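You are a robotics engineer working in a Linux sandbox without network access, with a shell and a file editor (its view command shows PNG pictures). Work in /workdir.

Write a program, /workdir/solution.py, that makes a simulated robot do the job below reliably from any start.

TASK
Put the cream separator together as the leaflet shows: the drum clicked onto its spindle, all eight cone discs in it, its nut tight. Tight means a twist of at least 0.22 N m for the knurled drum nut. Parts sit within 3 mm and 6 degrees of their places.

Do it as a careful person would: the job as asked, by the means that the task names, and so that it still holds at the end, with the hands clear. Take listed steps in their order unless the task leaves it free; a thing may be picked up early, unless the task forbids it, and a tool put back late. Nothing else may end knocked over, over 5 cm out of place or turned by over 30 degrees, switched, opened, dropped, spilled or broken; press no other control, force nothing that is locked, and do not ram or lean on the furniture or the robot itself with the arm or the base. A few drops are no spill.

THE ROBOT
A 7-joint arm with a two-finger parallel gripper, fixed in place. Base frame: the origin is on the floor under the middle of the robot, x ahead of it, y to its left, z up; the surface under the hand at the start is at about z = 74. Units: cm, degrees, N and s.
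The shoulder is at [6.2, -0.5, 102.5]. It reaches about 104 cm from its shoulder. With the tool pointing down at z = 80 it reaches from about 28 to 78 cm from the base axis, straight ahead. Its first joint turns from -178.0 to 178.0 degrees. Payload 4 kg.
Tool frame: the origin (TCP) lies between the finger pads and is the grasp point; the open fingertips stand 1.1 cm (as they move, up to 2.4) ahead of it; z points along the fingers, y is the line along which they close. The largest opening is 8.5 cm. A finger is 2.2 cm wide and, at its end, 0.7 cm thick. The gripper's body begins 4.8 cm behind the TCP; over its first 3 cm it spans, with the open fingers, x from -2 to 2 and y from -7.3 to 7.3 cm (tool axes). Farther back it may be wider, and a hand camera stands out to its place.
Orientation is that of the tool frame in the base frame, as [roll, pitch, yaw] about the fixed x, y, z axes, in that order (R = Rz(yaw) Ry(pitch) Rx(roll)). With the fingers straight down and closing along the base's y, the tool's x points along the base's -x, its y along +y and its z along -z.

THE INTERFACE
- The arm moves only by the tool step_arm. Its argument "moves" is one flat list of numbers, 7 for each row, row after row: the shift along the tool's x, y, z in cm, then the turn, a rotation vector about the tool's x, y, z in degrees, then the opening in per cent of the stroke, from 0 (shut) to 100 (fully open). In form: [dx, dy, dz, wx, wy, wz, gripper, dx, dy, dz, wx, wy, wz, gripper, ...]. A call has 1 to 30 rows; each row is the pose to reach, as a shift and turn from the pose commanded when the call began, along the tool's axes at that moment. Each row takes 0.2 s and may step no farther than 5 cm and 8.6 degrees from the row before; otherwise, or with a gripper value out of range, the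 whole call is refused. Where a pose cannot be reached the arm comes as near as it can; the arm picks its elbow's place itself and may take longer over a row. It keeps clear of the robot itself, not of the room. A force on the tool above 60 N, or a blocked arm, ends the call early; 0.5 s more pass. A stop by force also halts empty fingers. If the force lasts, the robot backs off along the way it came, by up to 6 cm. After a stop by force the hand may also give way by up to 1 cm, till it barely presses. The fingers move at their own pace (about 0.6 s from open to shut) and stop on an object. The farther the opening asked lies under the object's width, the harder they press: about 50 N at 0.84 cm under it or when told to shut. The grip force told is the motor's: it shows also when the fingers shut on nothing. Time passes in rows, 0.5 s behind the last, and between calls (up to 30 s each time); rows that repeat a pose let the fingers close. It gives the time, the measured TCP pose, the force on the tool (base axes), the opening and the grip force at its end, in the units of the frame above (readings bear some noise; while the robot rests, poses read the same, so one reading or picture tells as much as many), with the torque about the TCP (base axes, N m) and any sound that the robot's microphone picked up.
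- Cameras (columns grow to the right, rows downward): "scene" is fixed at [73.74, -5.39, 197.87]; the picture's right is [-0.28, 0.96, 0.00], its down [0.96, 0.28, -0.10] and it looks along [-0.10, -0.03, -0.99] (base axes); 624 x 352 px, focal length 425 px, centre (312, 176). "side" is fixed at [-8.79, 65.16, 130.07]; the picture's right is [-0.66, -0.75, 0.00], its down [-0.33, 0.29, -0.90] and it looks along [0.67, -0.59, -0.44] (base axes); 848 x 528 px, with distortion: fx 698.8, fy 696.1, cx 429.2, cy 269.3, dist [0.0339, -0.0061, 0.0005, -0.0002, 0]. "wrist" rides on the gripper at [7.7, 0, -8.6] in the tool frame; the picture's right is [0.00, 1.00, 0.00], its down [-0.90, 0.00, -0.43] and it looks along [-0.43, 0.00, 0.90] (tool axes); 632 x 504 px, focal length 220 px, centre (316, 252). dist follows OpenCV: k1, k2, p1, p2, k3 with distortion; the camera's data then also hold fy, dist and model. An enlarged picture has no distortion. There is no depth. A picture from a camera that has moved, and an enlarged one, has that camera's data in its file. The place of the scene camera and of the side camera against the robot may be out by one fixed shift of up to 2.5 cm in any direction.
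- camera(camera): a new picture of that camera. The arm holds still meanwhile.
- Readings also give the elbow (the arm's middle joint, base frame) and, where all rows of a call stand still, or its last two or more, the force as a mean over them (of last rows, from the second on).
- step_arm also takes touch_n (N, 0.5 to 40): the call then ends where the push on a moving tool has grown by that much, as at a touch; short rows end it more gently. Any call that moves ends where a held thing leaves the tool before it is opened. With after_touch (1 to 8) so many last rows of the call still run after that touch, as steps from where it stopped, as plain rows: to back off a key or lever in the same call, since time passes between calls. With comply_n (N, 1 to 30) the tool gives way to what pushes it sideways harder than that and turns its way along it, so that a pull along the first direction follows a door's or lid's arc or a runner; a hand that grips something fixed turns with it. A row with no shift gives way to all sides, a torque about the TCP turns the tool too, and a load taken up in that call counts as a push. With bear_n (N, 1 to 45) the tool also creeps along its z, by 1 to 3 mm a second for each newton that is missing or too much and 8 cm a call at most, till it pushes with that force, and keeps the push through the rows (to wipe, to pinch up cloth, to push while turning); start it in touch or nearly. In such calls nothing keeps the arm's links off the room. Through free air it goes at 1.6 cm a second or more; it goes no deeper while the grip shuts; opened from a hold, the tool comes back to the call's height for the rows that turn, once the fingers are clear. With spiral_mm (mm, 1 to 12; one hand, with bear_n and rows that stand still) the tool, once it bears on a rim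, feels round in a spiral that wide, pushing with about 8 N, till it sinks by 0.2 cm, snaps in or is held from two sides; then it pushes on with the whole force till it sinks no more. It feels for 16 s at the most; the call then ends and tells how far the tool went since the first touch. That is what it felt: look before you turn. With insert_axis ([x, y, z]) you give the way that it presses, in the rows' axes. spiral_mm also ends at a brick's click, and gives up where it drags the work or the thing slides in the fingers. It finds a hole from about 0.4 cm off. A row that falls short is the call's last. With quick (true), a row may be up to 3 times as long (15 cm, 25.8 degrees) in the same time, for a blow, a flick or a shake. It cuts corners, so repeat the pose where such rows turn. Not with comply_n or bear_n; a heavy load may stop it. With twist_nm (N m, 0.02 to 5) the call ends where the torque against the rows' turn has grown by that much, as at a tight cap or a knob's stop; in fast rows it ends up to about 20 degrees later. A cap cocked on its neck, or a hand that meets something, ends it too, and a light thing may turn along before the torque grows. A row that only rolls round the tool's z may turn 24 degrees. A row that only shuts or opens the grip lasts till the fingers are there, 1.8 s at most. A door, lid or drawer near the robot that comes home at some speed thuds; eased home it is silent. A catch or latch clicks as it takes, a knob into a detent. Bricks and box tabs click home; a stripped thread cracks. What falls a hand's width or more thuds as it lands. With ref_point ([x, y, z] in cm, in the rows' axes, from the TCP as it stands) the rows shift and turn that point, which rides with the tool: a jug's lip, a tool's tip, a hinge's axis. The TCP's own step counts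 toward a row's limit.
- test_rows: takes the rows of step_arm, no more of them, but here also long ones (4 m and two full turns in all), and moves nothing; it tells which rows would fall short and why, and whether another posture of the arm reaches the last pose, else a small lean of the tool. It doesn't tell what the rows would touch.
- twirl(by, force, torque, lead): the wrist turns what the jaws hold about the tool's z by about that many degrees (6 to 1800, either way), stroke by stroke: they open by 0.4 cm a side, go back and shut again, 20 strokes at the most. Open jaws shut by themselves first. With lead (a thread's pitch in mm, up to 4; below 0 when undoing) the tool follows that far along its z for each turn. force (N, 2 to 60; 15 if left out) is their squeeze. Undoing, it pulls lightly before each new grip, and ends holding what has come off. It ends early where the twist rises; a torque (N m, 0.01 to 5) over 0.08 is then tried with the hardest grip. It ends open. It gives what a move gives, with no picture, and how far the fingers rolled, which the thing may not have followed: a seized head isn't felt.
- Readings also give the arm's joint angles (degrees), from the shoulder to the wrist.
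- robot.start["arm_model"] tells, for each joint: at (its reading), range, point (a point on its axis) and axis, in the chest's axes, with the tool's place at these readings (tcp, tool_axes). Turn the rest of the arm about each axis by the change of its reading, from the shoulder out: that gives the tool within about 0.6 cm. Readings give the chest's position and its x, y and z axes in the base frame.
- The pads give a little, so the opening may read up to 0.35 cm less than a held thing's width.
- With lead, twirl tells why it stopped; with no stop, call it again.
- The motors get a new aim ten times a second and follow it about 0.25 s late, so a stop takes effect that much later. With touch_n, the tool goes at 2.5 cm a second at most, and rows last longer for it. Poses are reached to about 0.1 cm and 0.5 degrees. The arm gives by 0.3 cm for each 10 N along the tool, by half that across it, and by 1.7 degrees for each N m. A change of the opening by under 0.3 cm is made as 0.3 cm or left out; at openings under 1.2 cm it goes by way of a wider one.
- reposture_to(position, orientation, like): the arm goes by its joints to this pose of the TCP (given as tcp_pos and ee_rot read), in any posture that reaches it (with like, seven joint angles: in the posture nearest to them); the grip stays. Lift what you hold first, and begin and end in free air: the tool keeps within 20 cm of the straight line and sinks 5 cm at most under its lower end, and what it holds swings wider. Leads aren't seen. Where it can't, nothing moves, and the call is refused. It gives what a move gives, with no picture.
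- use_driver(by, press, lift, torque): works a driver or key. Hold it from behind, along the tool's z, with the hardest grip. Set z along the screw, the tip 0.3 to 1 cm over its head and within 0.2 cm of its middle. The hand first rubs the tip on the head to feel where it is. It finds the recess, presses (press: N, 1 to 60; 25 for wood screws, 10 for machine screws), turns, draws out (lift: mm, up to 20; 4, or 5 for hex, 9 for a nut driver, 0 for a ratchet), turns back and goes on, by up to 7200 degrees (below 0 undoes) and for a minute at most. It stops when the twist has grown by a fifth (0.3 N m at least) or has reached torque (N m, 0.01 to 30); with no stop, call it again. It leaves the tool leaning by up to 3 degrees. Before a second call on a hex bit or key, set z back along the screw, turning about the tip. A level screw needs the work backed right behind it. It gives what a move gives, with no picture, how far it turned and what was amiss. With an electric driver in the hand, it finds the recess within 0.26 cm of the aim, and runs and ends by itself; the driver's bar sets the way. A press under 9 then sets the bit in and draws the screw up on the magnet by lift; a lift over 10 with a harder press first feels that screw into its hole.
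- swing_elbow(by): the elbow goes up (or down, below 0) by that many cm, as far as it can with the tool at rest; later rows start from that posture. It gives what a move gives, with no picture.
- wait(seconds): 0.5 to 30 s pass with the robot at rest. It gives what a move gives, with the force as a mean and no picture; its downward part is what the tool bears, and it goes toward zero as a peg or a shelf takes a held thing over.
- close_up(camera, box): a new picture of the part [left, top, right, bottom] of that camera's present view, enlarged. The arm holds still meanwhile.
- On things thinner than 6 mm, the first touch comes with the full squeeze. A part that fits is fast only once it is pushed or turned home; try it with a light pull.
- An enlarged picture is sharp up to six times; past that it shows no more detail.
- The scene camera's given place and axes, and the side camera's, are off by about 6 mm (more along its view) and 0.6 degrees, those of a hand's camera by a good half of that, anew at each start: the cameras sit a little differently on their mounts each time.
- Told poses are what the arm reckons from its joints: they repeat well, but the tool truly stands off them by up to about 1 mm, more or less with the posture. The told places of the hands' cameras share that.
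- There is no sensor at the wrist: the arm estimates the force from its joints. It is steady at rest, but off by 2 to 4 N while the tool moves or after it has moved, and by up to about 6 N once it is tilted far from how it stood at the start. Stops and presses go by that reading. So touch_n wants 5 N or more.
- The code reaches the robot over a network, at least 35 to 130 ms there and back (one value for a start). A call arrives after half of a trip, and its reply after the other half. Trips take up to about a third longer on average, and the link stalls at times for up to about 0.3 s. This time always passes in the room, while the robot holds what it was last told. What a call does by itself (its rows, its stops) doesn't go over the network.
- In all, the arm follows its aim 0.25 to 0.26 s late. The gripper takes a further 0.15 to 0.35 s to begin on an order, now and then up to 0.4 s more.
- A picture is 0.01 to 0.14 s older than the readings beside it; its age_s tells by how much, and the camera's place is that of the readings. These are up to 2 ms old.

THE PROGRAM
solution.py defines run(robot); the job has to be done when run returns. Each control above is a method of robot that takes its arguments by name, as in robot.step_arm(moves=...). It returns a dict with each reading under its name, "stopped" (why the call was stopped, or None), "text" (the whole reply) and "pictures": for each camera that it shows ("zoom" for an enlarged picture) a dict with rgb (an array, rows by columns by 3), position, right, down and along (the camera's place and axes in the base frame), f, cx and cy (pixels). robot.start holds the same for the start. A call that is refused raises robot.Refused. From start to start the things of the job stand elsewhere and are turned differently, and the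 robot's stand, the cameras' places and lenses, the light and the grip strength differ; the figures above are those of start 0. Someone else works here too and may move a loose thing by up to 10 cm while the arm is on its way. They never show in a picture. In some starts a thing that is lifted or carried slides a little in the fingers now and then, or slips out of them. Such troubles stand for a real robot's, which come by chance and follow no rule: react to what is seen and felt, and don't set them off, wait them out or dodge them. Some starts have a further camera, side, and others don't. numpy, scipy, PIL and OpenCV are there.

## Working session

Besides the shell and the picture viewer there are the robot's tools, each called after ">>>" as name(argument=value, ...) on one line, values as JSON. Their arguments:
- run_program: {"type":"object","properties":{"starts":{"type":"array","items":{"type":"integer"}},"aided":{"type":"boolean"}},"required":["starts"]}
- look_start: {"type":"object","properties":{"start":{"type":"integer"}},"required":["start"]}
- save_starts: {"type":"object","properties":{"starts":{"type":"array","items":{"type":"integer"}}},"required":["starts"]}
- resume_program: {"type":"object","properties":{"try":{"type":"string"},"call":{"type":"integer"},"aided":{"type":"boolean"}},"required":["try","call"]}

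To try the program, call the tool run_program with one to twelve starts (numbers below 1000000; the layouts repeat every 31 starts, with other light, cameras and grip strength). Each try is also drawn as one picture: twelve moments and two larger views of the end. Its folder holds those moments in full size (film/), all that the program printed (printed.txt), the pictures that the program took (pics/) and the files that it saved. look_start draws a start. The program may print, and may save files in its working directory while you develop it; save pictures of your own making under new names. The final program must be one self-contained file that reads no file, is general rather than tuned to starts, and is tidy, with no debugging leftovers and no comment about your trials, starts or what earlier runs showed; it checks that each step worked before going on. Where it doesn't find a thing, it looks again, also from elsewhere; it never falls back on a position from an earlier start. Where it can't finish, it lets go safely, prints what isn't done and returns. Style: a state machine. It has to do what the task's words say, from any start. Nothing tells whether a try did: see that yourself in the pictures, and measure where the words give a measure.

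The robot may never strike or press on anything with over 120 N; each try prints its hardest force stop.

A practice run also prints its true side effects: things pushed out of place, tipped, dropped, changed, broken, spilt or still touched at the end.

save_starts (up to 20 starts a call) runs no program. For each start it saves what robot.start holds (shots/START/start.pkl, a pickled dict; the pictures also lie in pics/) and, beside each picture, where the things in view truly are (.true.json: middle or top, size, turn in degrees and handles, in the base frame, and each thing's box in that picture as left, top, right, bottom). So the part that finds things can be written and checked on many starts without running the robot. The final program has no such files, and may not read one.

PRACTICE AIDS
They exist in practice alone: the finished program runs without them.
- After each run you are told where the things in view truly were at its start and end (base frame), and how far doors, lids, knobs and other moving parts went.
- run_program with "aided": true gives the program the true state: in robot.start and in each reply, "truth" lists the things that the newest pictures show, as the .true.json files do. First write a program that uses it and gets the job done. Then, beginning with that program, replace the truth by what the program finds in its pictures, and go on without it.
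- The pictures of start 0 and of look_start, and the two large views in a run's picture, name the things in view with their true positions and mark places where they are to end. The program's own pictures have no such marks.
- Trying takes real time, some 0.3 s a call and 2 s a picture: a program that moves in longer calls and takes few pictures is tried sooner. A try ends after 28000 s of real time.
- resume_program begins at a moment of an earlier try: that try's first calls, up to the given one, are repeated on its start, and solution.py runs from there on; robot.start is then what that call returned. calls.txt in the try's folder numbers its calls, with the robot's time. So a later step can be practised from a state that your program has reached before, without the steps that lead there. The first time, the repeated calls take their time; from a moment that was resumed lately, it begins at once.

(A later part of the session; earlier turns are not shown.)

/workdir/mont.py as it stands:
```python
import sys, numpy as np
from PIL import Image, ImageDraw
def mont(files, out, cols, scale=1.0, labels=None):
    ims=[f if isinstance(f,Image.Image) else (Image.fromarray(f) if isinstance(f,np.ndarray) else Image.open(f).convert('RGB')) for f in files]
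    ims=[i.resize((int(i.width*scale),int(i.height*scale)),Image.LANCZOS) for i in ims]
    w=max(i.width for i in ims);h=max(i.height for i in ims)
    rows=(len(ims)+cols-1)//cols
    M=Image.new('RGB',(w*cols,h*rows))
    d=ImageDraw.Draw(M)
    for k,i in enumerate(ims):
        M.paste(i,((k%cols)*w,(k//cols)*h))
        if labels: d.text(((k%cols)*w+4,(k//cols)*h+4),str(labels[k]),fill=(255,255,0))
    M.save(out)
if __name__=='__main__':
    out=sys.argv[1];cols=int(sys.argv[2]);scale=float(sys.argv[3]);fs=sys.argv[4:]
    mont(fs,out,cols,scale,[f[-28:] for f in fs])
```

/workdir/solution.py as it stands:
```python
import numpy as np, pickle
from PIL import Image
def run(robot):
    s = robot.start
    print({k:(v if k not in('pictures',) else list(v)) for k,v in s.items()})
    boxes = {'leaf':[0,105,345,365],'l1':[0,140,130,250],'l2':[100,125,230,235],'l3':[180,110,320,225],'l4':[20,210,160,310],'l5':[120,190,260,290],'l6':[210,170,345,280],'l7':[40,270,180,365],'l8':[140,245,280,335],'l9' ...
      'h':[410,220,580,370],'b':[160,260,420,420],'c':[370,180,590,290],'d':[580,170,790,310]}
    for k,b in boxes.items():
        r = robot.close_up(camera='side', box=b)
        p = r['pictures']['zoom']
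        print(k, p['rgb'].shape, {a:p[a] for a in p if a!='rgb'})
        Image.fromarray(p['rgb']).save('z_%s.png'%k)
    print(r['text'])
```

View /workdir/v/sc0.png

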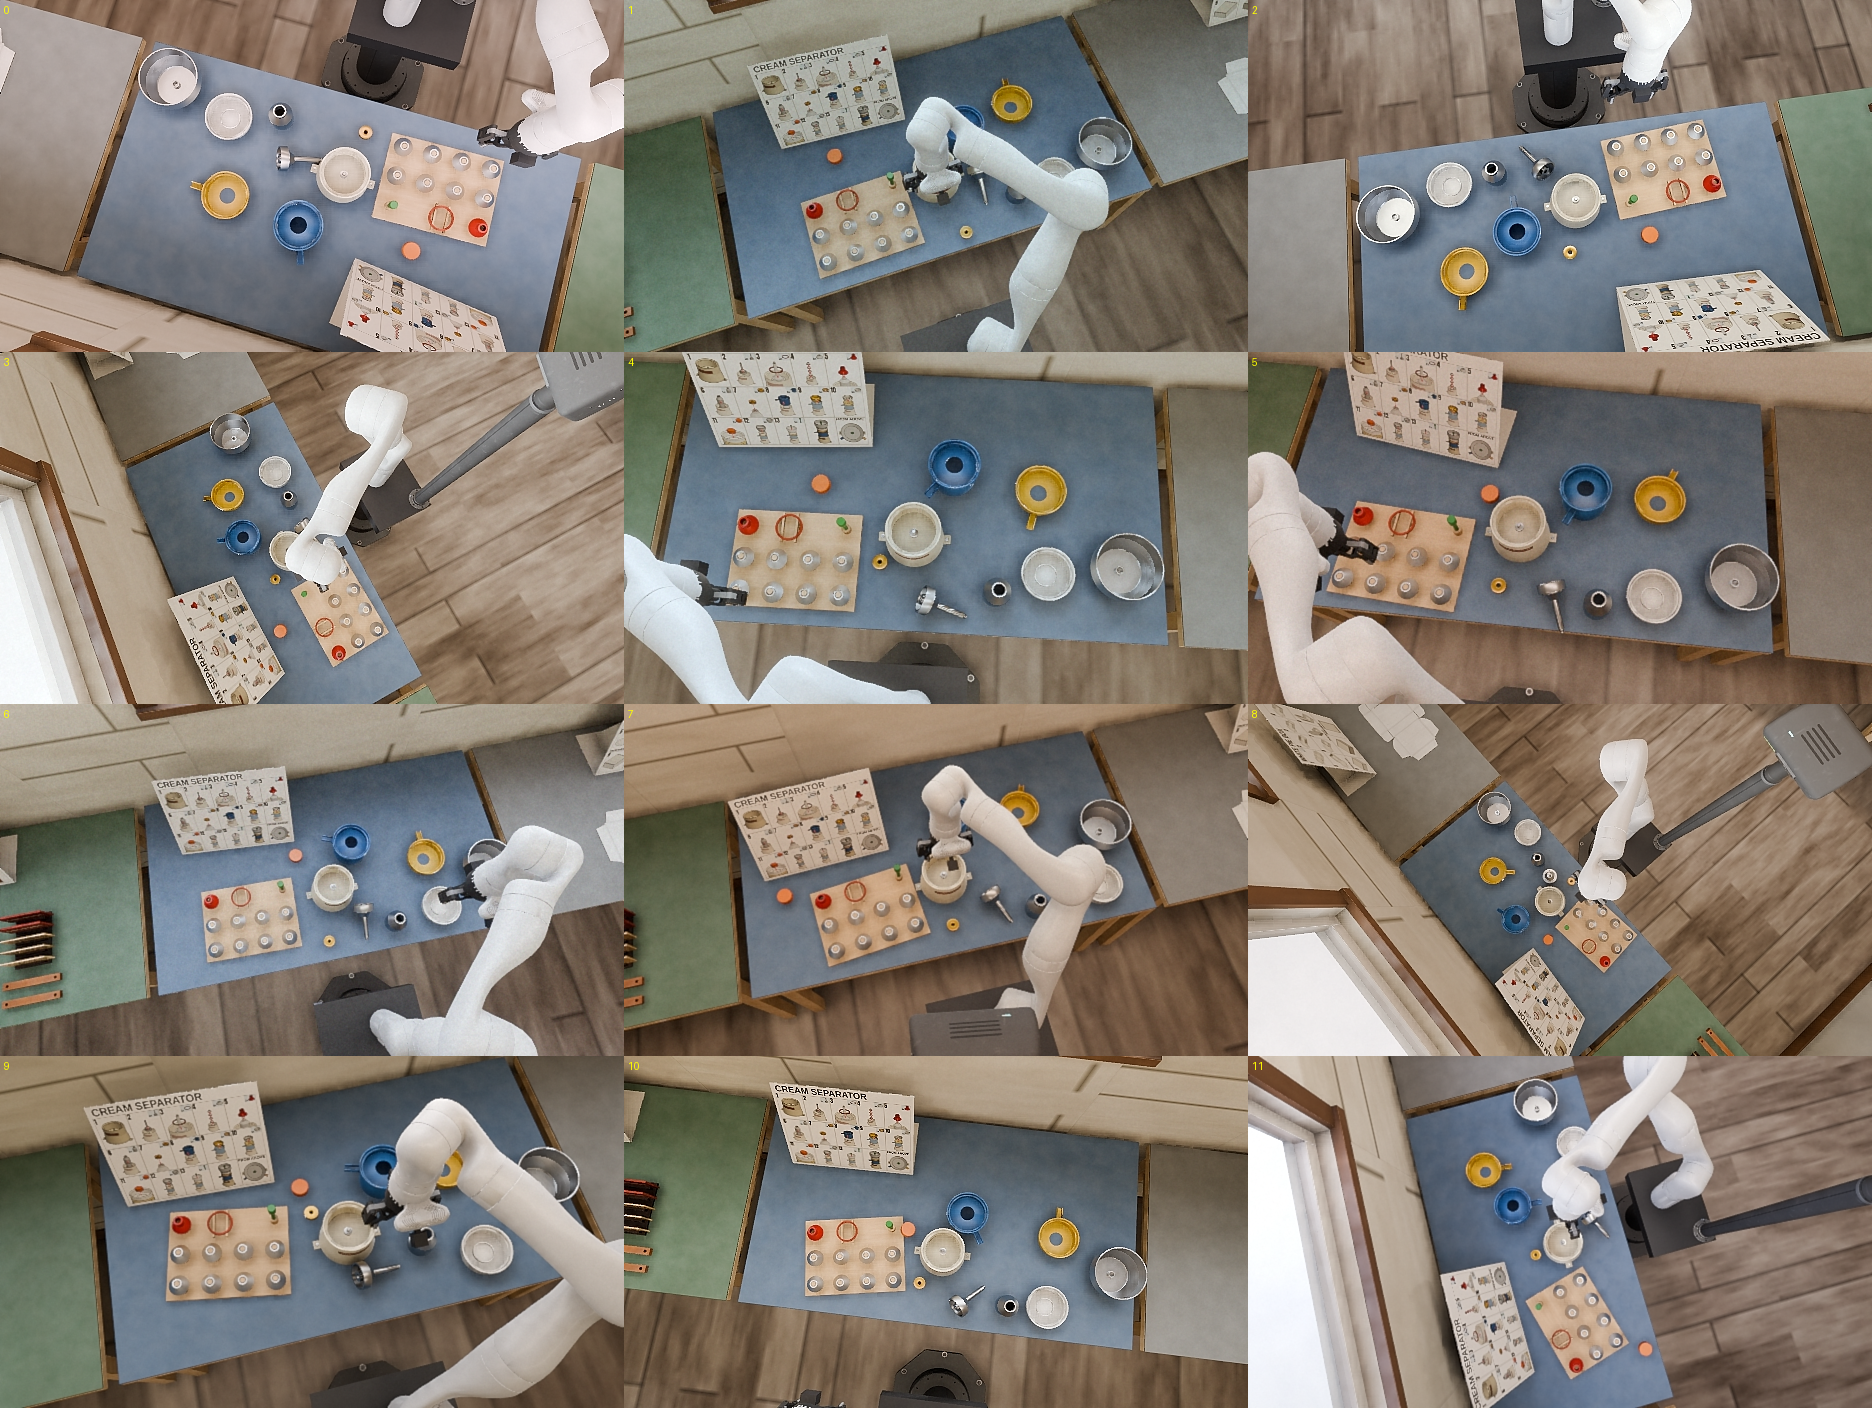

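View /workdir/v/sc12.png

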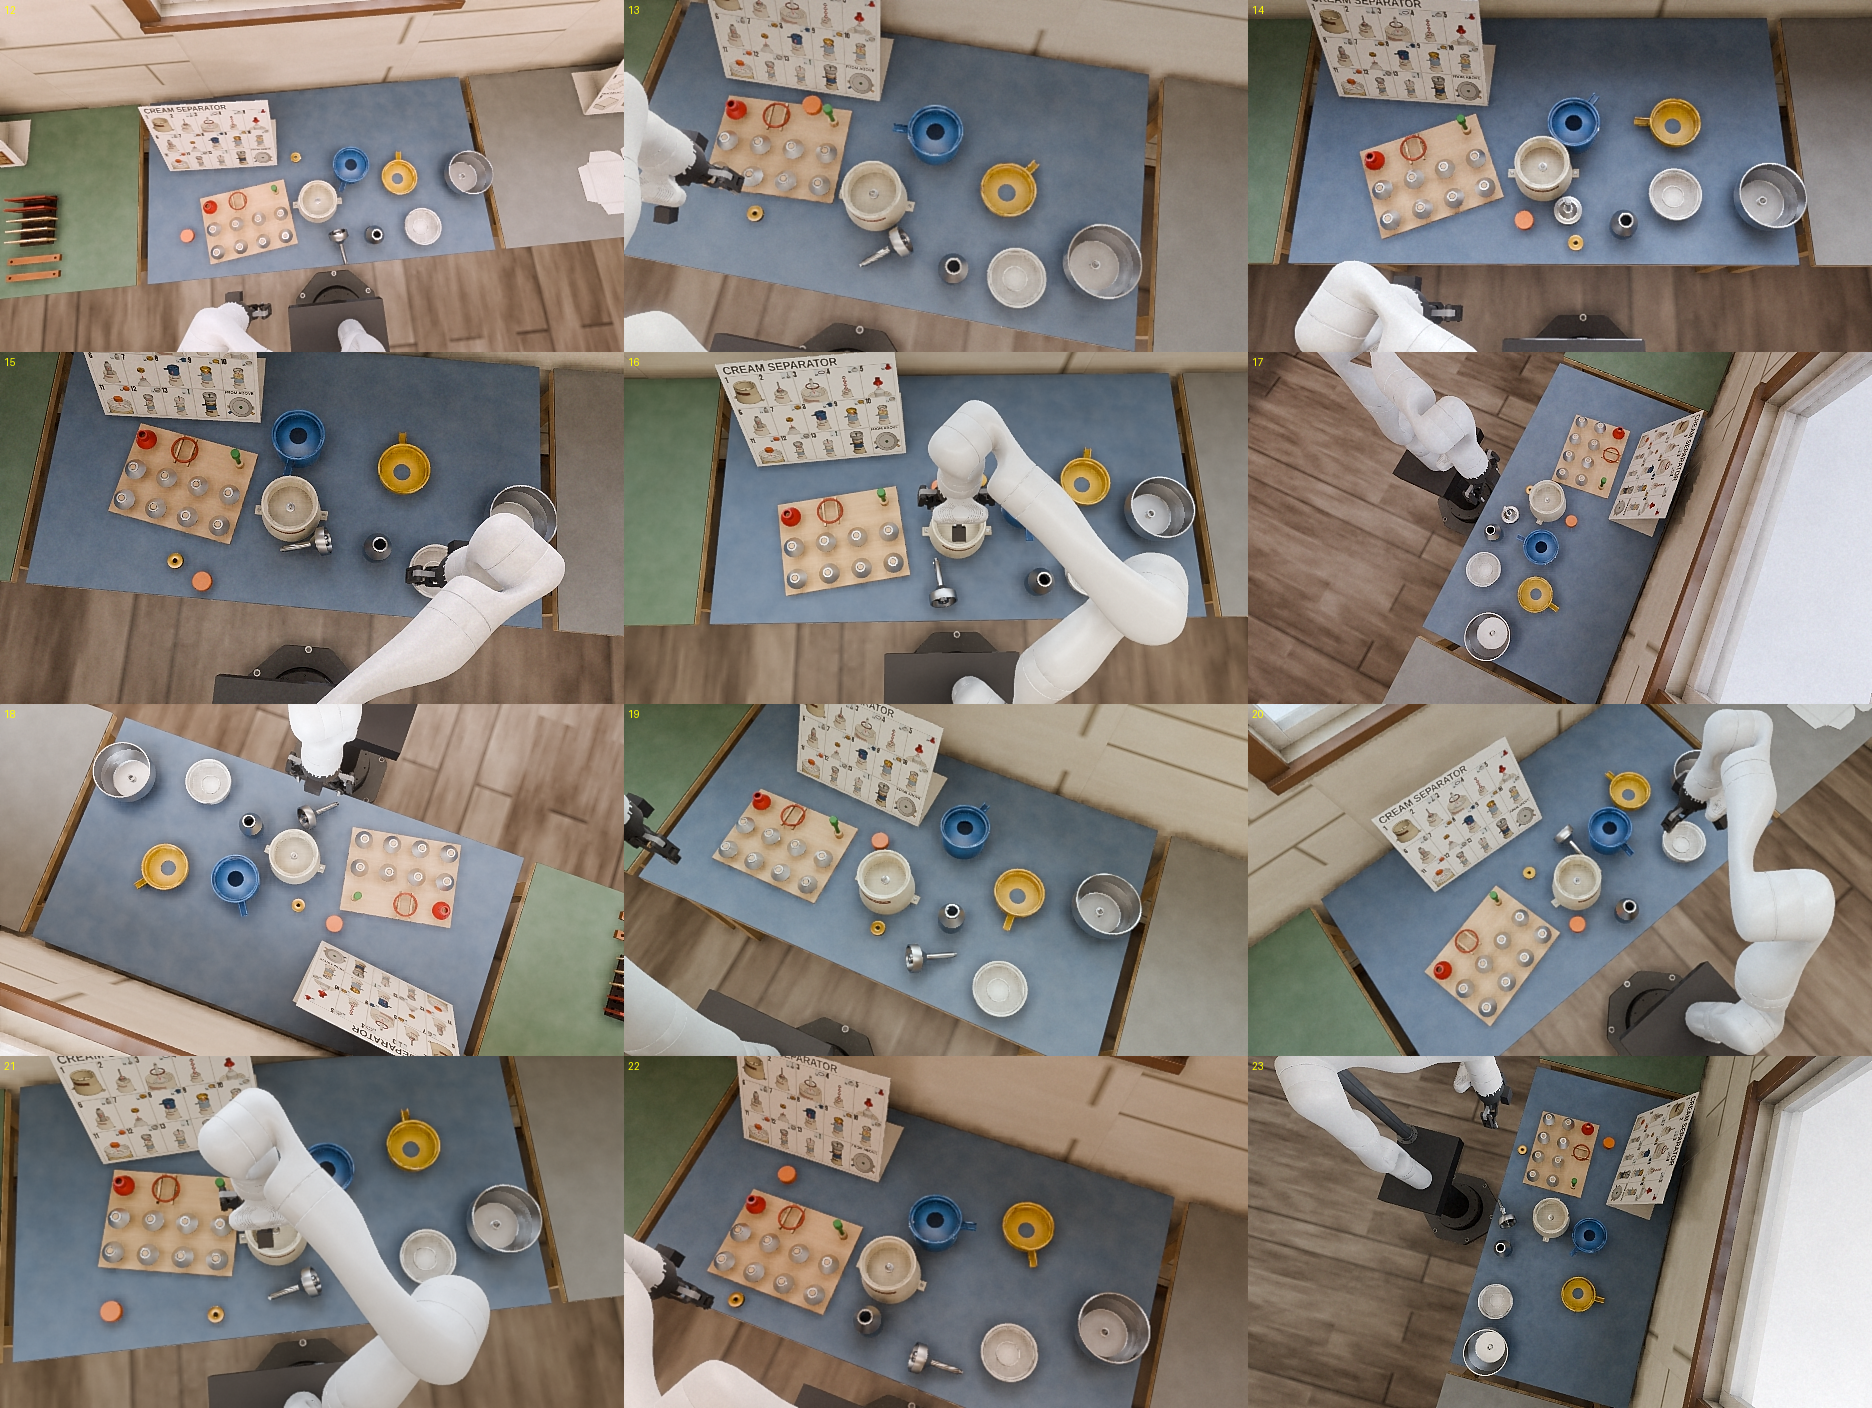

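View /workdir/v/sc24.png

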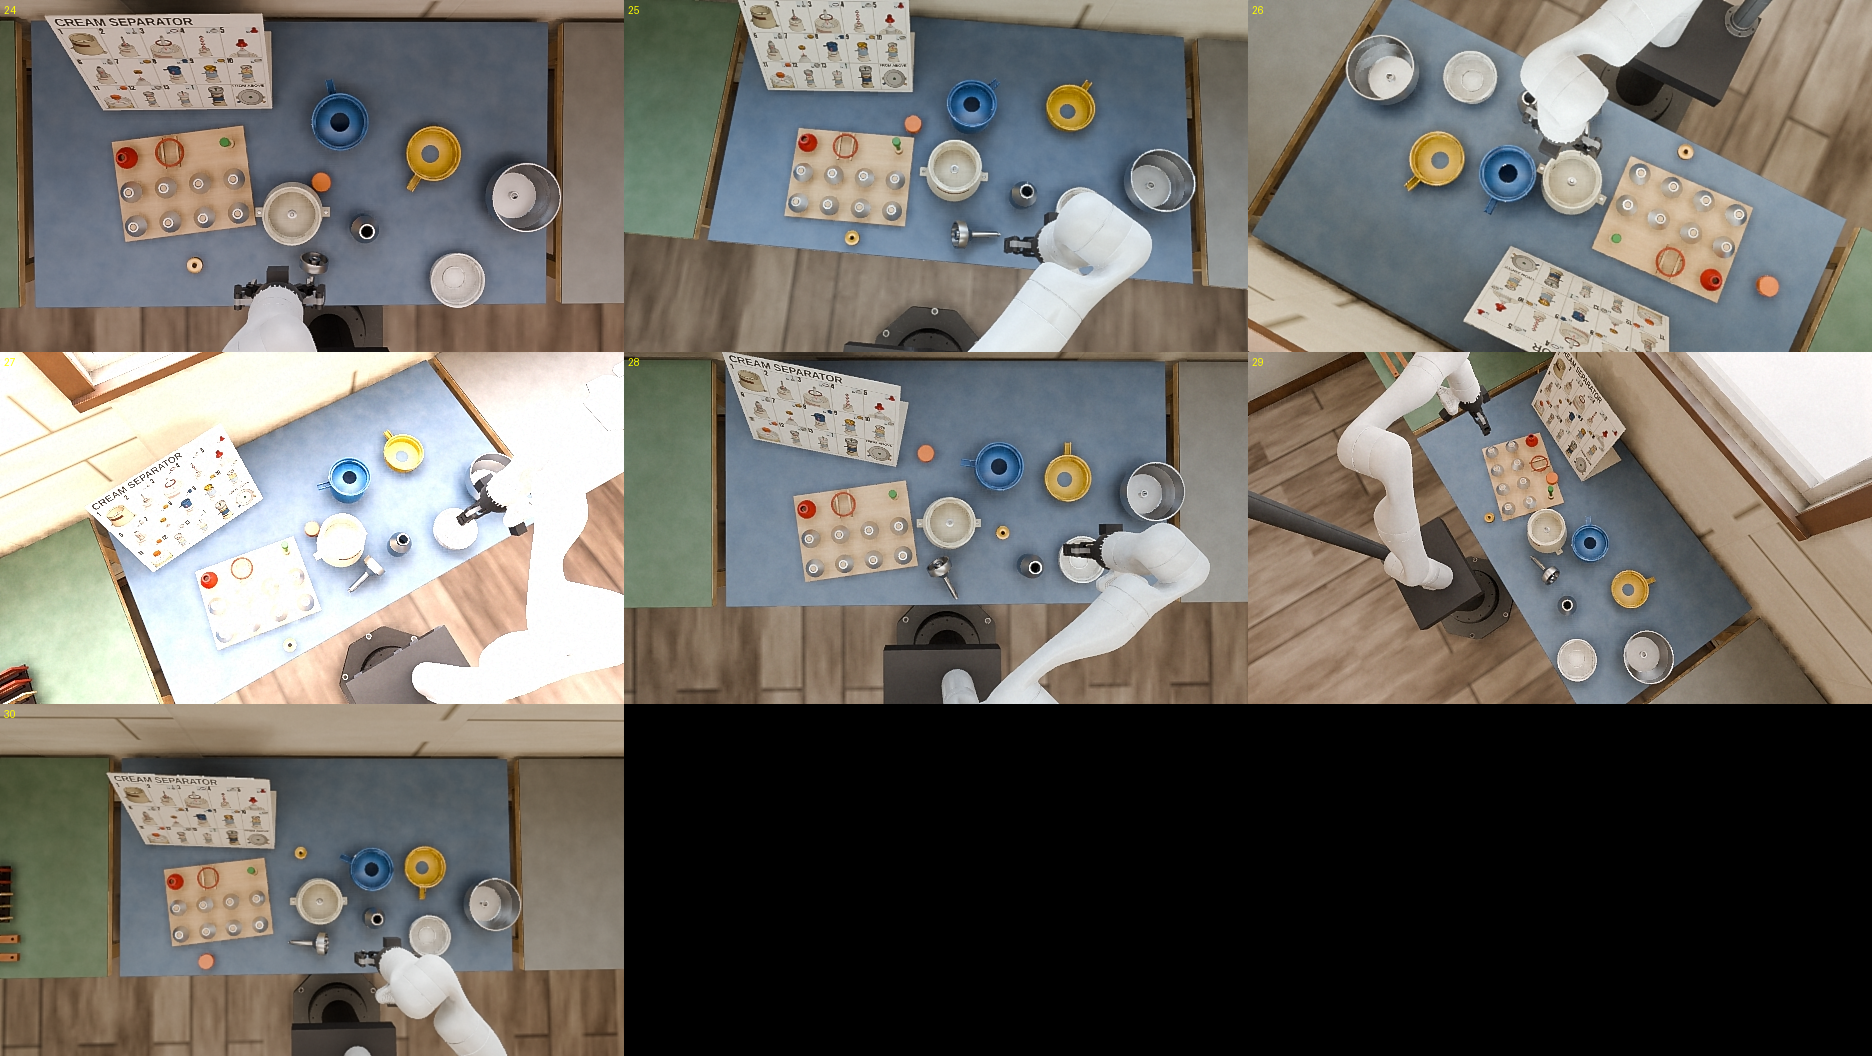

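```bash
cd /workdir; python3 - <<'E'
import json,pickle,numpy as np
names=set()
for i in range(31):
    s=pickle.load(open(f'shots/{i}/start.pkl','rb'))
    T={}
    for c in ('scene','side','wrist'):
        for t in json.load(open(f'shots/{i}/pics/000_{c}.true.json'))['things']:
            T[(t['name'],tuple(t['centre']))]=t; names.add(t['name'])
    def g(n):
        l=[t for k,t in T.items() if k[0]==n]
        return '%5.1f,%5.1f'%tuple(l[0]['centre'][:2]) if l else '     -     '
    z=[t['foot_top_z'][0] for k,t in T.items() if k[0] in('milk tank','cream spout')]
    w=s['pictures']['wrist']
    print(i,s['tcp_pos'],s['ee_rot'],s['chest position'],z[0],'|',' | '.join(g(n) for n in ('necked disc','drum hood','milk spout','cream spout','float chamber','float','milk tank')),w['rgb'].shape[:2],w['f'],'dist' in w)
print(names)
print(s.keys()); print(s['arm_model'])
E
```

```text
0 [46.65, 27.85, 105.86] [180.0, 0.0, 180.0] [0.01, -0.0, 102.47] 74.0 |  62.2, 37.3 |  46.8,-24.4 |  77.0,-10.3 |  72.8,-35.1 |  51.1,-38.9 |  73.4, 21.2 |  45.8,-57.0 (504, 632) 219.9 False
1 [45.98, 1.48, 106.58] [180.0, 0.0, -180.0] [-0.01, 0.02, 102.48] 74.0 |  59.9, 36.2 |  45.9,-25.7 |  70.9,-14.5 |  77.7,-35.7 |  46.3,-38.7 |  76.3, 25.9 |  51.4,-56.5 (504, 632) 219.9 False
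2 [44.89, 12.16, 106.57] [180.0, 0.0, -180.0] [0.0, -0.01, 102.49] 74.0 |  63.7, 38.5 |  51.5,-25.6 |  68.3,-20.5 |  80.9,-37.4 |  53.2,-39.3 |  76.0, 17.4 |  60.3,-56.6 (504, 632) 219.9 False
3 [48.82, 23.91, 105.33] [180.0, 0.1, 180.0] [0.01, 0.01, 102.48] 74.0 |  53.8, 55.1 |  44.0, -6.8 |  68.7, -1.0 |  67.6,-21.2 |  43.8,-20.7 |  70.1, 38.1 |  53.1,-43.2 (504, 632) 219.9 False
4 [27.56, 37.47, 105.52] [179.9, -0.1, -180.0] [0.0, -0.02, 102.46] 74.0 |  49.1, 45.5 |  35.0,-19.2 |  65.1, -5.9 |  60.6,-29.7 |  40.4,-32.0 |  61.6, 28.1 |  42.5,-50.7 (504, 632) 219.9 False
5 [39.88, 31.52, 104.65] [-180.0, 0.0, 179.9] [-0.0, 0.01, 102.48] 74.0 |  58.6, 44.1 |  41.4,-19.1 |  68.5,-12.8 |  72.9,-34.3 |  44.8,-32.9 |  68.8, 11.9 |  50.6,-53.3 (504, 632) 219.9 False
6 [37.17, -19.77, 113.18] [180.0, 0.1, -180.0] [-0.01, 0.01, 102.46] 74.0 |  57.5, 50.3 |  37.9,-12.0 |  68.7, -0.7 |  60.6,-28.9 |  40.1,-29.1 |  69.0, 17.7 |  51.2,-48.7 (504, 632) 219.9 False
7 [49.2, 8.22, 105.2] [180.0, 0.1, -179.8] [-0.0, 0.01, 102.47] 74.0 |  54.7, 46.5 |  37.6,-19.4 |  74.3, -1.4 |  74.5,-24.7 |  40.5,-41.8 |  59.6, 58.5 |  59.0,-48.5 (504, 632) 219.9 False
8 [45.11, 8.9, 112.77] [-180.0, 0.0, 179.9] [-0.02, 0.0, 102.48] 74.0 |  57.4, 42.0 |  49.2,-17.7 |  77.0, -3.8 |  68.6,-26.9 |  44.1,-31.8 |  71.5, 15.8 |  49.1,-50.8 (504, 632) 219.9 False
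9 [44.57, -3.5, 108.08] [180.0, 0.1, 179.9] [-0.01, 0.0, 102.5] 74.0 |  67.1, 45.7 |  47.1,-16.8 |  69.1, -9.9 |  69.1,-30.8 |  40.7,-32.8 |  70.9, 11.4 |  55.8,-54.1 (504, 632) 219.9 False
10 [21.35, 30.98, 109.97] [180.0, 0.0, -180.0] [0.0, 0.01, 102.48] 74.0 |  65.0, 50.1 |  48.7,-15.3 |  74.9, -0.3 |  74.8,-30.6 |  49.8,-28.3 |  69.8, 19.7 |  63.0,-49.2 (504, 632) 219.9 False
11 [45.94, 2.05, 108.65] [179.8, -0.1, -180.0] [0.01, -0.01, 102.48] 74.0 |  55.7, 51.3 |  34.3,-13.7 |  60.7,-10.5 |  68.4,-27.9 |  34.0,-28.9 |  29.6, 52.7 |  44.1,-47.4 (504, 632) 219.9 False
12 [23.27, 29.53, 111.55] [180.0, 0.0, -180.0] [0.0, 0.01, 102.48] 74.0 |  55.3, 47.8 |  39.2,-12.4 |  63.8, -5.6 |  61.9,-25.4 |  40.6,-30.9 |  45.5, 56.8 |  58.3,-50.2 (504, 632) 219.9 False
13 [43.03, 16.15, 107.37] [-179.9, 0.0, -180.0] [0.01, -0.0, 102.48] 74.0 |  70.0, 32.8 |  39.8,-29.2 |  71.1,-17.4 |  62.8,-40.4 |  40.6,-43.9 |  74.9, 13.8 |  47.1,-61.9 (504, 632) 219.9 False
14 [22.11, 30.43, 112.78] [-180.0, 0.0, 179.9] [-0.0, 0.0, 102.49] 74.0 |  61.3, 57.1 |  44.1, -8.3 |  71.5,  3.1 |  72.1,-21.1 |  52.0,-21.8 |  45.4, 16.9 |  50.6,-44.6 (504, 632) 219.9 False
15 [39.75, -23.05, 109.66] [180.0, 0.0, 179.9] [0.02, -0.01, 102.47] 74.0 |  74.3, 47.0 |  50.6,-15.1 |  74.9,  7.3 |  74.0,-20.8 |  46.0,-30.2 |  38.7, 27.6 |  60.3,-49.5 (504, 632) 219.9 False
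16 [45.8, 4.13, 107.35] [-179.9, 0.0, 179.9] [0.01, 0.01, 102.49] 74.0 |  52.5, 47.0 |  33.8,-18.7 |  53.0,-16.3 |  63.2,-33.6 |  36.6,-32.5 |  60.4,  6.7 |  52.2,-50.8 (504, 632) 219.9 False
17 [46.6, -9.17, 112.95] [179.8, -0.1, 179.9] [0.0, -0.0, 102.47] 74.0 |  73.3, 43.3 |  44.0,-18.4 |  62.4,-16.1 |  71.5,-33.6 |  47.0,-33.0 |  70.4, -0.7 |  60.6,-53.3 (504, 632) 219.9 False
18 [45.75, 4.69, 110.1] [-180.0, 0.0, 179.9] [-0.01, 0.01, 102.49] 74.0 |  58.5, 47.8 |  53.8,-13.0 |  71.9, -9.9 |  75.4,-33.6 |  45.6,-29.8 |  72.6, 19.7 |  52.1,-52.6 (504, 632) 219.9 False
19 [36.03, 28.57, 109.83] [180.0, -0.1, -179.9] [-0.02, -0.01, 102.48] 74.0 |  67.8, 37.1 |  56.5,-27.5 |  82.5,-22.0 |  68.4,-41.6 |  44.4,-45.4 |  70.3, -0.1 |  74.2,-63.2 (504, 632) 219.9 False
20 [49.31, -22.82, 103.73] [180.0, 0.0, -180.0] [-0.01, -0.01, 102.48] 74.0 |  63.1, 48.9 |  42.5, -3.9 |  63.0,-16.3 |  74.1,-32.3 |  47.7,-33.1 |  48.8,  9.9 |  61.1,-51.4 (504, 632) 219.9 False
21 [45.96, 1.99, 109.77] [180.0, 0.1, 179.9] [-0.01, -0.01, 102.48] 74.0 |  64.8, 39.2 |  37.2,-18.2 |  59.8,-10.8 |  69.4,-34.5 |  38.6,-33.6 |  33.8, 43.2 |  45.0,-52.3 (504, 632) 219.9 False
22 [23.38, 39.15, 108.82] [-180.0, 0.0, 180.0] [-0.0, 0.01, 102.5] 74.0 |  53.4, 53.4 |  34.8, 12.4 |  64.4,  3.9 |  70.7,-17.9 |  39.7,-21.9 |  64.9, 50.1 |  52.6,-42.5 (504, 632) 219.9 False
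23 [41.77, 19.15, 112.27] [-180.0, 0.0, -180.0] [-0.02, -0.01, 102.49] 74.0 |  68.4, 38.4 |  48.0,-19.5 |  78.9, -7.7 |  83.5,-29.1 |  50.9,-40.1 |  78.6, 35.1 |  53.4,-57.9 (504, 632) 219.9 False
24 [44.33, 13.33, 112.69] [179.9, 0.0, -180.0] [0.0, -0.0, 102.48] 74.0 |  67.1, 53.0 |  49.5, -5.5 |  77.2,  1.2 |  66.3,-21.7 |  36.5,-28.8 |  60.9,  5.0 |  57.4,-43.6 (504, 632) 219.9 False
25 [41.69, -19.39, 112.05] [180.0, 0.0, -180.0] [-0.01, -0.01, 102.48] 74.0 |  68.4, 38.4 |  58.6,-21.7 |  83.0, -7.2 |  86.3,-34.8 |  55.2,-37.3 |  76.6,  9.8 |  64.6,-56.4 (504, 632) 219.9 False
26 [50.57, -7.07, 107.52] [180.0, 0.0, 180.0] [-0.01, 0.0, 102.47] 74.0 |  58.7, 37.8 |  40.4,-20.9 |  60.8,-17.1 |  65.2,-35.7 |  41.3,-37.9 |  53.6, 50.8 |  50.4,-56.8 (504, 632) 219.9 False
27 [38.06, -26.58, 102.57] [-179.9, 0.0, -179.9] [0.02, 0.0, 102.49] 74.0 |  62.3, 43.9 |  43.9,-13.5 |  70.2, -8.1 |  72.6,-32.2 |  39.7,-32.0 |  61.9,  8.0 |  47.7,-50.9 (504, 632) 219.9 False
28 [47.03, -27.25, 107.21] [180.0, 0.0, 180.0] [-0.0, 0.0, 102.48] 74.0 |  57.6, 43.1 |  40.9,-21.1 |  69.2, -9.6 |  68.1,-32.3 |  42.6,-36.1 |  73.7,  8.8 |  61.7,-55.1 (504, 632) 219.9 False
29 [46.7, 27.79, 105.55] [-179.9, 0.0, 180.0] [-0.0, 0.01, 102.49] 74.0 |  64.2, 28.6 |  39.7,-34.7 |  59.8,-19.3 |  63.9,-42.7 |  32.6,-51.6 |  62.1, 10.0 |  52.9,-63.1 (504, 632) 219.9 False
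30 [46.0, -1.68, 106.15] [-180.0, 0.1, 179.9] [0.0, -0.0, 102.5] 74.0 |  65.1, 58.6 |  52.8, -5.5 |  69.2, -2.4 |  67.3,-22.5 |  46.7,-23.7 |  39.3, 48.9 |  57.0,-42.9 (504, 632) 219.9 False
{'milk spout', 'necked disc', 'cream spout', 'cone disc', 'rubber ring', 'float chamber', 'float', 'drum hood', 'milk tank'}
dict_keys(['stopped', 'text', 'time', 'tcp_pos', 'ee_rot', 'contact_force', 'wrist_torque', 'width', 'grasp_force', 'joint angles', 'elbow', 'chest position', 'chest axes', 'pictures', 'arm_model'])
{'at': [124.66, -44.01, 80.06, 90.74, 43.52, 96.28, 137.52], 'range': [[-175.0, 175.0], [-126.0, 126.0], [-175.0, 175.0], [2.0, 145.0], [-175.0, 175.0], [-117.0, 117.0], [-175.0, 175.0]], 'point': [[6.0, 0.0, -12.84], [6.44, 0.31, 0.0], [15.28, -11.35, 15.13], [23.24, -23.07, 30.7], [38.2, -8.8, 33.44], [45.97, -1.69, 34.61], [45.97, -1.67, 17.87]], 'axis': [[0.0, 0.0, 1.0], [-0.8225, -0.5687, 0.0], [-0.3951, 0.5715, -0.7192], [-0.5449, 0.4845, 0.6843], [-0.7344, -0.6697, -0.1106], [-0.6738, 0.7389, -0.0001], [-0.001, -0.0008, 1.0]], 'slides': [False, False, False, False, False, False, False], 'tcp': [45.99, -1.66, 3.66], 'tool_axes': [[-1.0, 0.002, -0.001], [0.002, 1.0, 0.0008], [0.001, 0.0008, -1.0]]}
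```

```bash
cd /workdir; python3 - <<'E'
from mont import mont
r=range(31)
mont([f'shots/{i}/pics/000_wrist.png' for i in r],f'v/w.png',7,0.42,list(r))
mont([f'shots/{i}/pics/000_side.png' for i in r],f'v/s.png',6,0.36,list(r))
E
```

```text
(no output)
```

View /workdir/v/w.png

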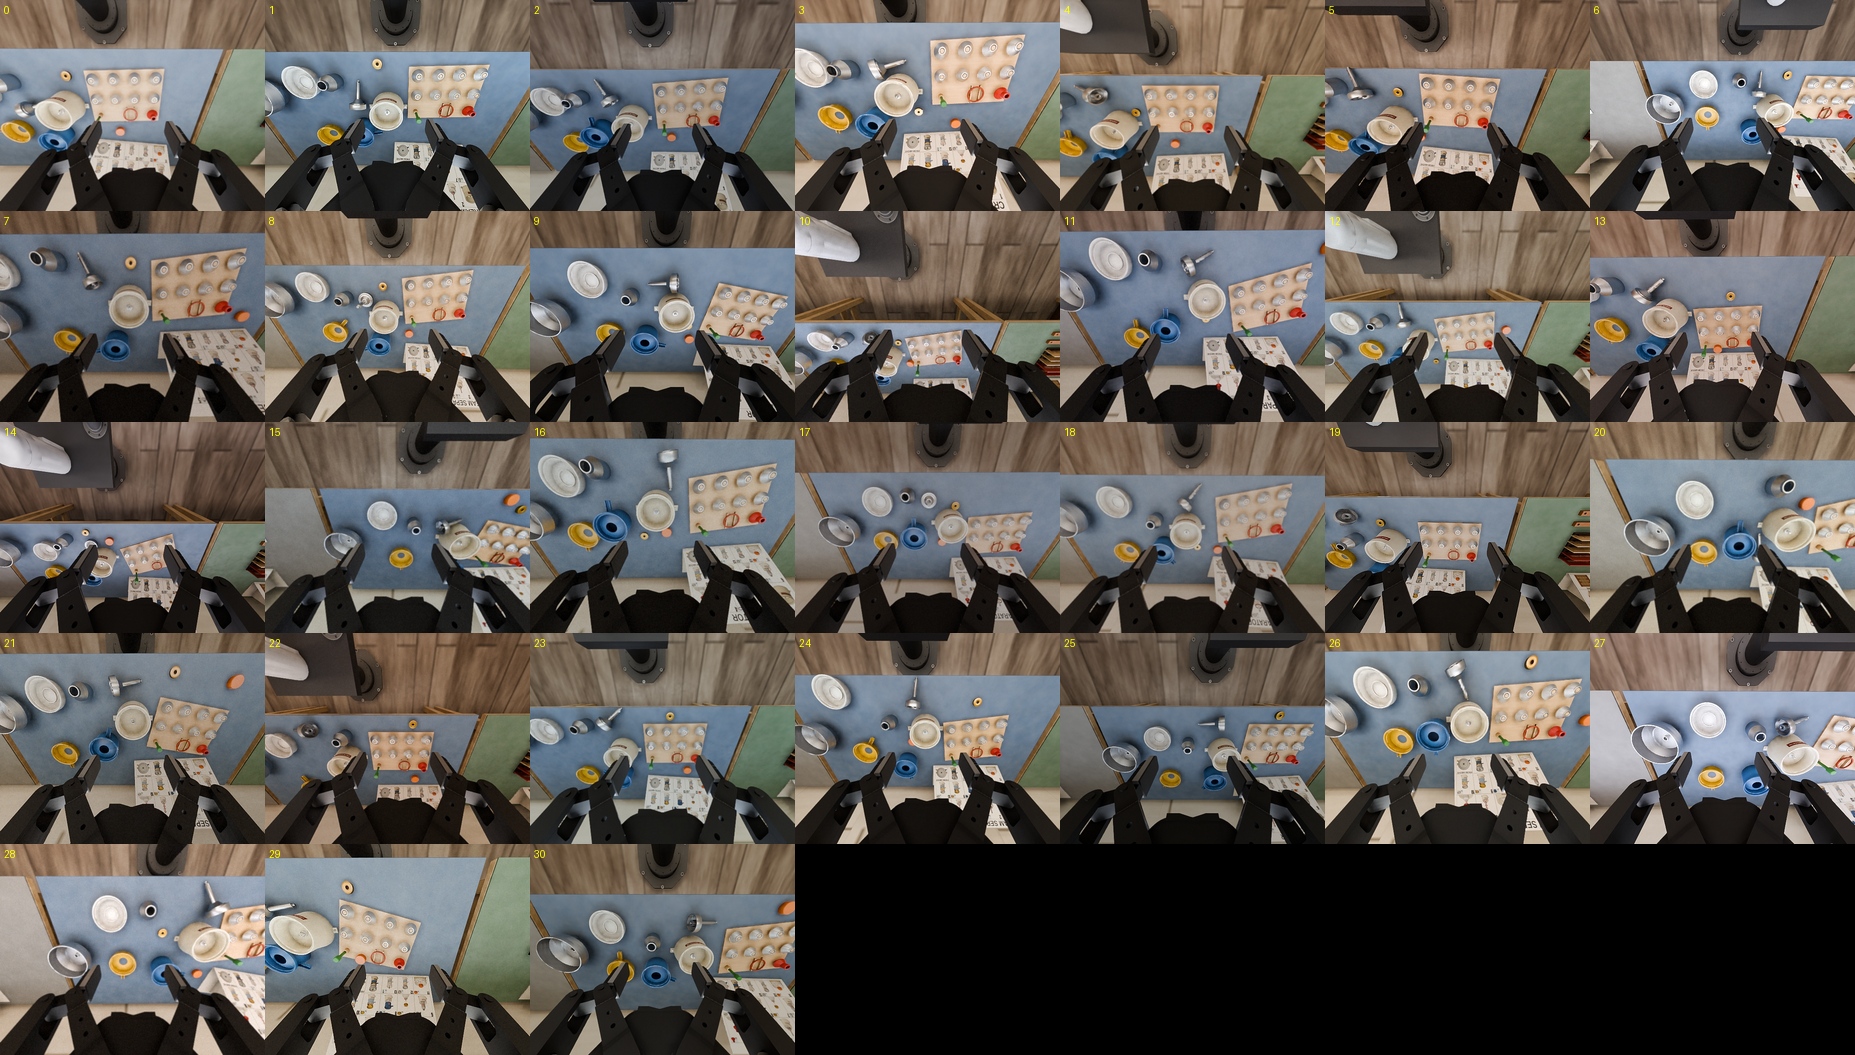

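View /workdir/v/s.png

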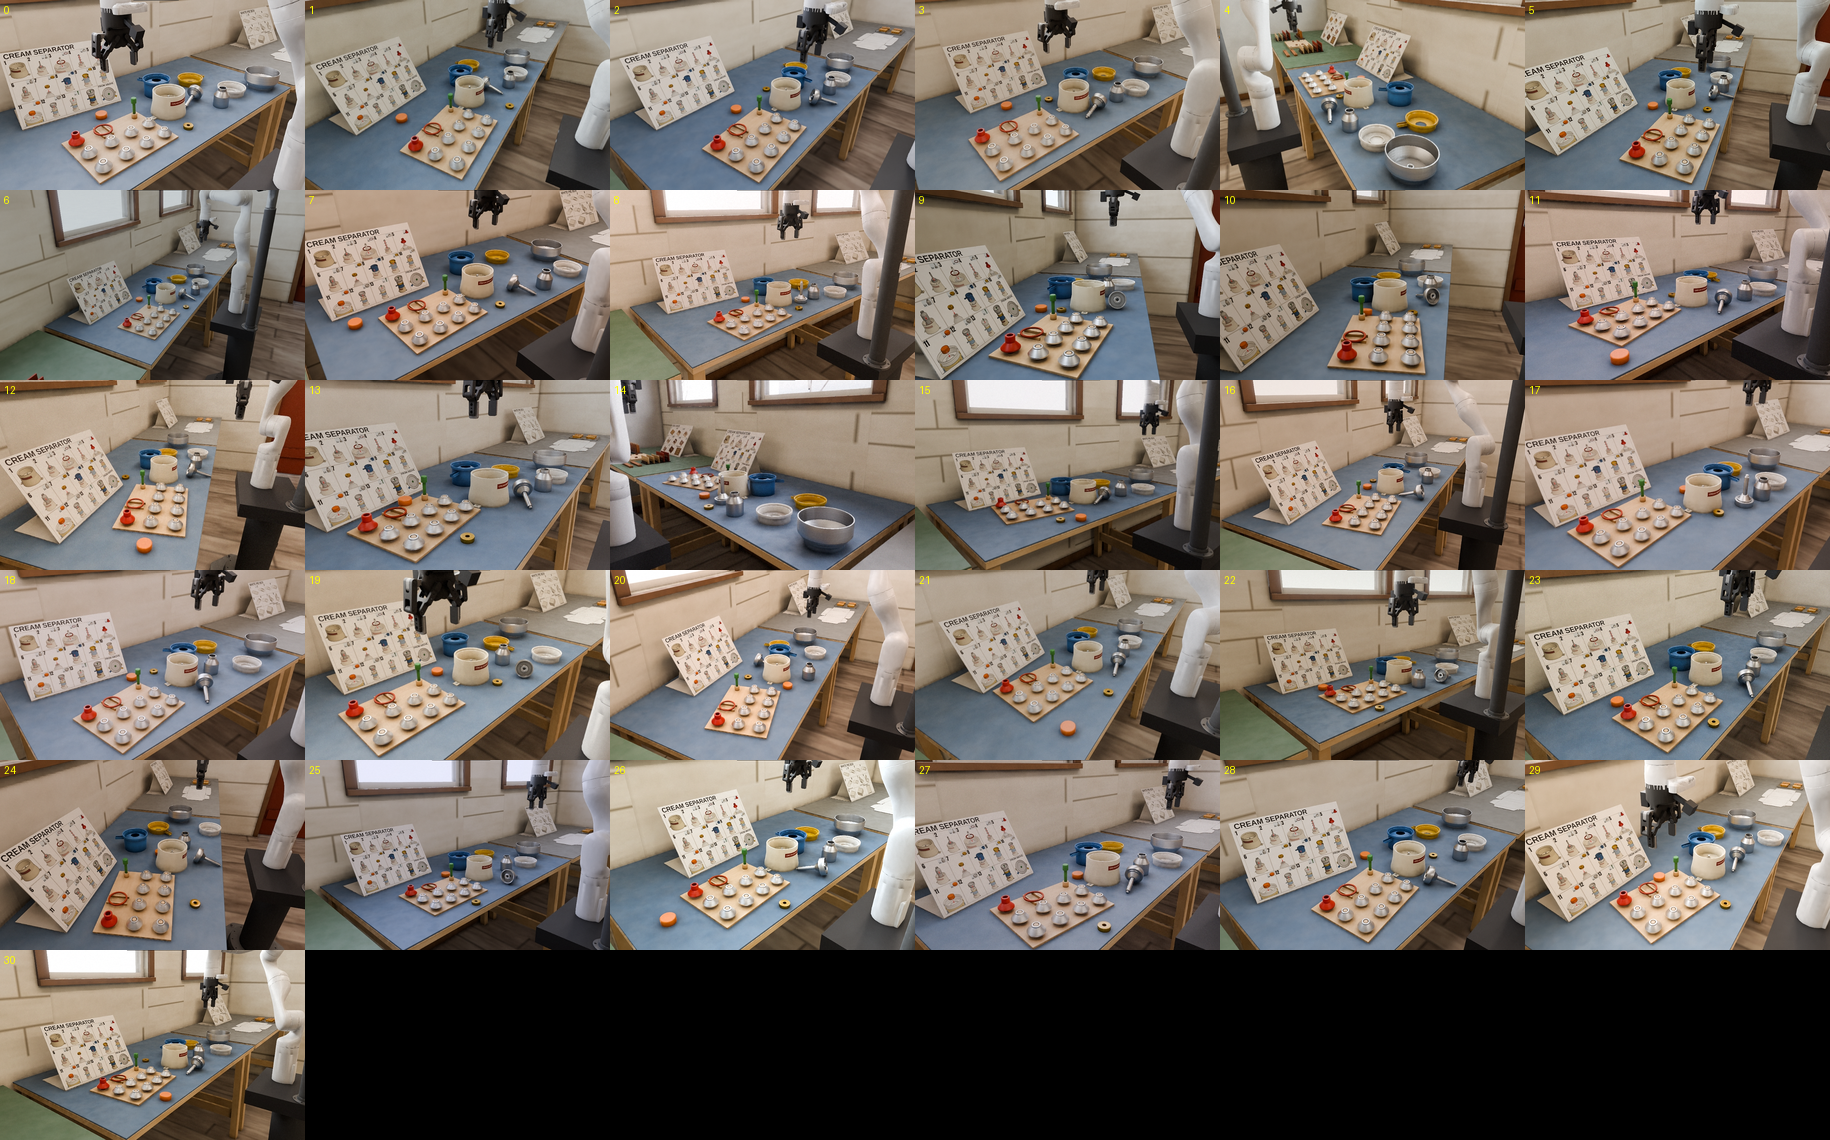

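```bash
cd /workdir; mkdir -p src; cat > src/dev0.py <<'E'
import numpy as np, pickle, time
from PIL import Image
from scipy.spatial.transform import Rotation as Rot
def pose_of(r):
    return Rot.from_euler('xyz', r['ee_rot'], degrees=True).as_matrix(), np.array(r['tcp_pos'], float)
DOWN = np.diag([-1., 1, -1])
def rz(a): return Rot.from_euler('z', a, degrees=True).as_matrix()
def ry(a): return Rot.from_euler('y', a, degrees=True).as_matrix()
def rx(a): return Rot.from_euler('x', a, degrees=True).as_matrix()
class A:
    def __init__(s, robot):
        s.robot = robot; s.r = robot.start; s.g = 100; s.n = 0; s.log = []
    def go(s, R, p, g=None, step=4.5, turn=8., verbose=False, **kw):
        if g is not None: s.g = g
        while True:
            R0, p0 = pose_of(s.r)
            d = R0.T @ (np.array(p) - p0); w = Rot.from_matrix(R0.T @ R).as_rotvec(degrees=True)
            n = int(max(1, np.ceil(np.linalg.norm(d) / step), np.ceil(np.linalg.norm(w) / turn)))
            rows = [[*(d * k / n), *(w * k / n), s.g] for k in range(1, min(n, 30) + 1)]
            s.r = s.robot.step_arm(moves=[float(x) for r in rows for x in r], **kw)
            R1, p1 = pose_of(s.r)
            if verbose: print(s.r['text'])
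            print('go t=%.1f'%s.r['time'], np.round(p, 2), 'err', np.round(p1 - p, 2), np.round(Rot.from_matrix(R.T @ R1).as_rotvec(degrees=True), 2), s.r['stopped'], s.r['joint angles'], s.r['contact_force'], s.r['width'], list(s.r.get('pictures',{})))
            if n <= 30 or s.r['stopped']: return s.r
    def keep(s, name, r, key):
        p = dict(r['pictures'][key]); rgb = p.pop('rgb')
        Image.fromarray(rgb).save('%s.png' % name)
        p.update({k: r.get(k, s.r.get(k)) for k in ('tcp_pos', 'ee_rot', 'joint angles', 'width')})
        pickle.dump(p, open('%s.pkl' % name, 'wb'))
        p['rgb'] = rgb
        return p
    def cam(s):
        R, p = pose_of(s.r)
        c = p + R @ [7.65, 0, -8.65]
        return c, R @ np.array([[0, 1, 0], [-.9026, 0, -.4305], [-.4305, 0, .9026]]).T
    def zoom(s, name, X, rad):
        c, M = s.cam(); q = M.T @ (np.array(X) - c)
        u, v = 316 + 219.9 * q[0] / q[2], 252 + 219.9 * q[1] / q[2]; h = 219.9 * rad / q[2]
        b = [max(0, u - h), max(0, v - h), min(632, u + h), min(504, v + h)]
        r = s.robot.close_up(camera='wrist', box=[int(round(x)) for x in b])
        return s.keep(name, r, 'zoom')
    def view(s, X, dist, az, tilt, off=-12):
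        """camera at dist from X; tool yaw az, tool pitched by tilt"""
        R = rz(az) @ DOWN @ ry(tilt)
        d = R @ ry(off) @ [0, 0, 1]
        c = np.array(X) - dist * d
        return s.go(R, c - R @ [7.65, 0, -8.65])
E
cat src/dev0.py > solution.py; cat >> solution.py <<'E'
def run(robot):
    a = A(robot); t0=time.time()
    r = a.go(DOWN, [50, 0, 112], verbose=True)
    a.keep('over', robot.camera(camera='wrist'), 'wrist')
    H = [58.2, -2.5, 83]
    for i,(az, tilt) in enumerate([(0, 12), (0,-15), (0, -35), (70, -20), (-70,-20)]):
        a.view(H, 27, az, tilt); a.zoom('hous%d' % i, H, 10)
    D = [57, -16, 77]
    for i,(az, tilt) in enumerate([(0, 12), (0,-25), (60,-30),(90,-30)]):
        a.view(D, 27, az, tilt); a.zoom('drum%d' % i, D, 8)
    a.go(DOWN,[52,-16,105])
    for nm,X,rad,d in [('hood',[46.8,-24.4,78.4],6,27),('cham',[51.1,-38.9,76],8.5,26),('tank',[45.8,-57,79],10,27),('cream',[72.8,-35.1,76],11,27),('milk',[77,-10.3,79],11,30)]:
        az = np.degrees(np.arctan2(X[1],X[0]-6))
        for i,(tilt) in enumerate([12,-25]):
            a.view(X, d, az, tilt); a.zoom('%s%d' % (nm,i), X, rad)
        R,p=pose_of(a.r); a.go(R,[p[0],p[1],102])
    a.go(DOWN,[52,0,105])
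    for nm,X,rad,d in [('nut',[43.5,1,75],3,24),('disc',[45.4,28.5,77],4,22),('ring',[62.4,26.8,76],5,24),('neck',[62.2,37.3,78],4,24),('plug',[62.7,12,79],6,28)]:
        for i,(tilt) in enumerate([12,-30]):
            a.view(X, d, 0, tilt); a.zoom('%s%d' % (nm,i), X, rad)
        R,p=pose_of(a.r); a.go(R,[p[0],p[1],100])
    a.go(DOWN@ry(-40),[62,30,108]); 
    a.keep('leaf', robot.camera(camera='wrist'), 'wrist')
    print(time.time()-t0)
E
python3 - <<'E'
import json,collections
S=collections.defaultdict(set)
for i in range(31):
    for t in json.load(open(f'/workdir/shots/{i}/pics/000_scene.true.json'))['things']:
        S[t['name']].add((tuple(t['size']),tuple(t['foot_top_z']),t['tilt']))
for k in S: print(k,S[k])
E
```

```text
rubber ring {((7.2, 7.2, 0.5), (75.8, 76.3), 0)}
cone disc {((5.5, 5.5, 2.2), (76.0, 78.2), 0)}
necked disc {((5.5, 5.5, 3.7), (76.0, 79.7), 0)}
drum hood {((6.9, 6.9, 8.8), (74.0, 82.8), 0)}
milk spout {((13.5, 17.4, 8.4), (74.0, 82.4), 0)}
cream spout {((13.5, 17.4, 3.6), (74.0, 77.6), 0)}
float chamber {((13.5, 13.5, 3.8), (74.0, 77.8), 0)}
float {((4.8, 4.8, 2.2), (74.0, 76.2), 0), ((4.8, 4.8, 2.2), (74.8, 77.0), 0), ((4.8, 4.8, 2.2), (73.9, 77.2), 13)}
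milk tank {((16.5, 16.5, 8.5), (74.0, 82.5), 0)}
```

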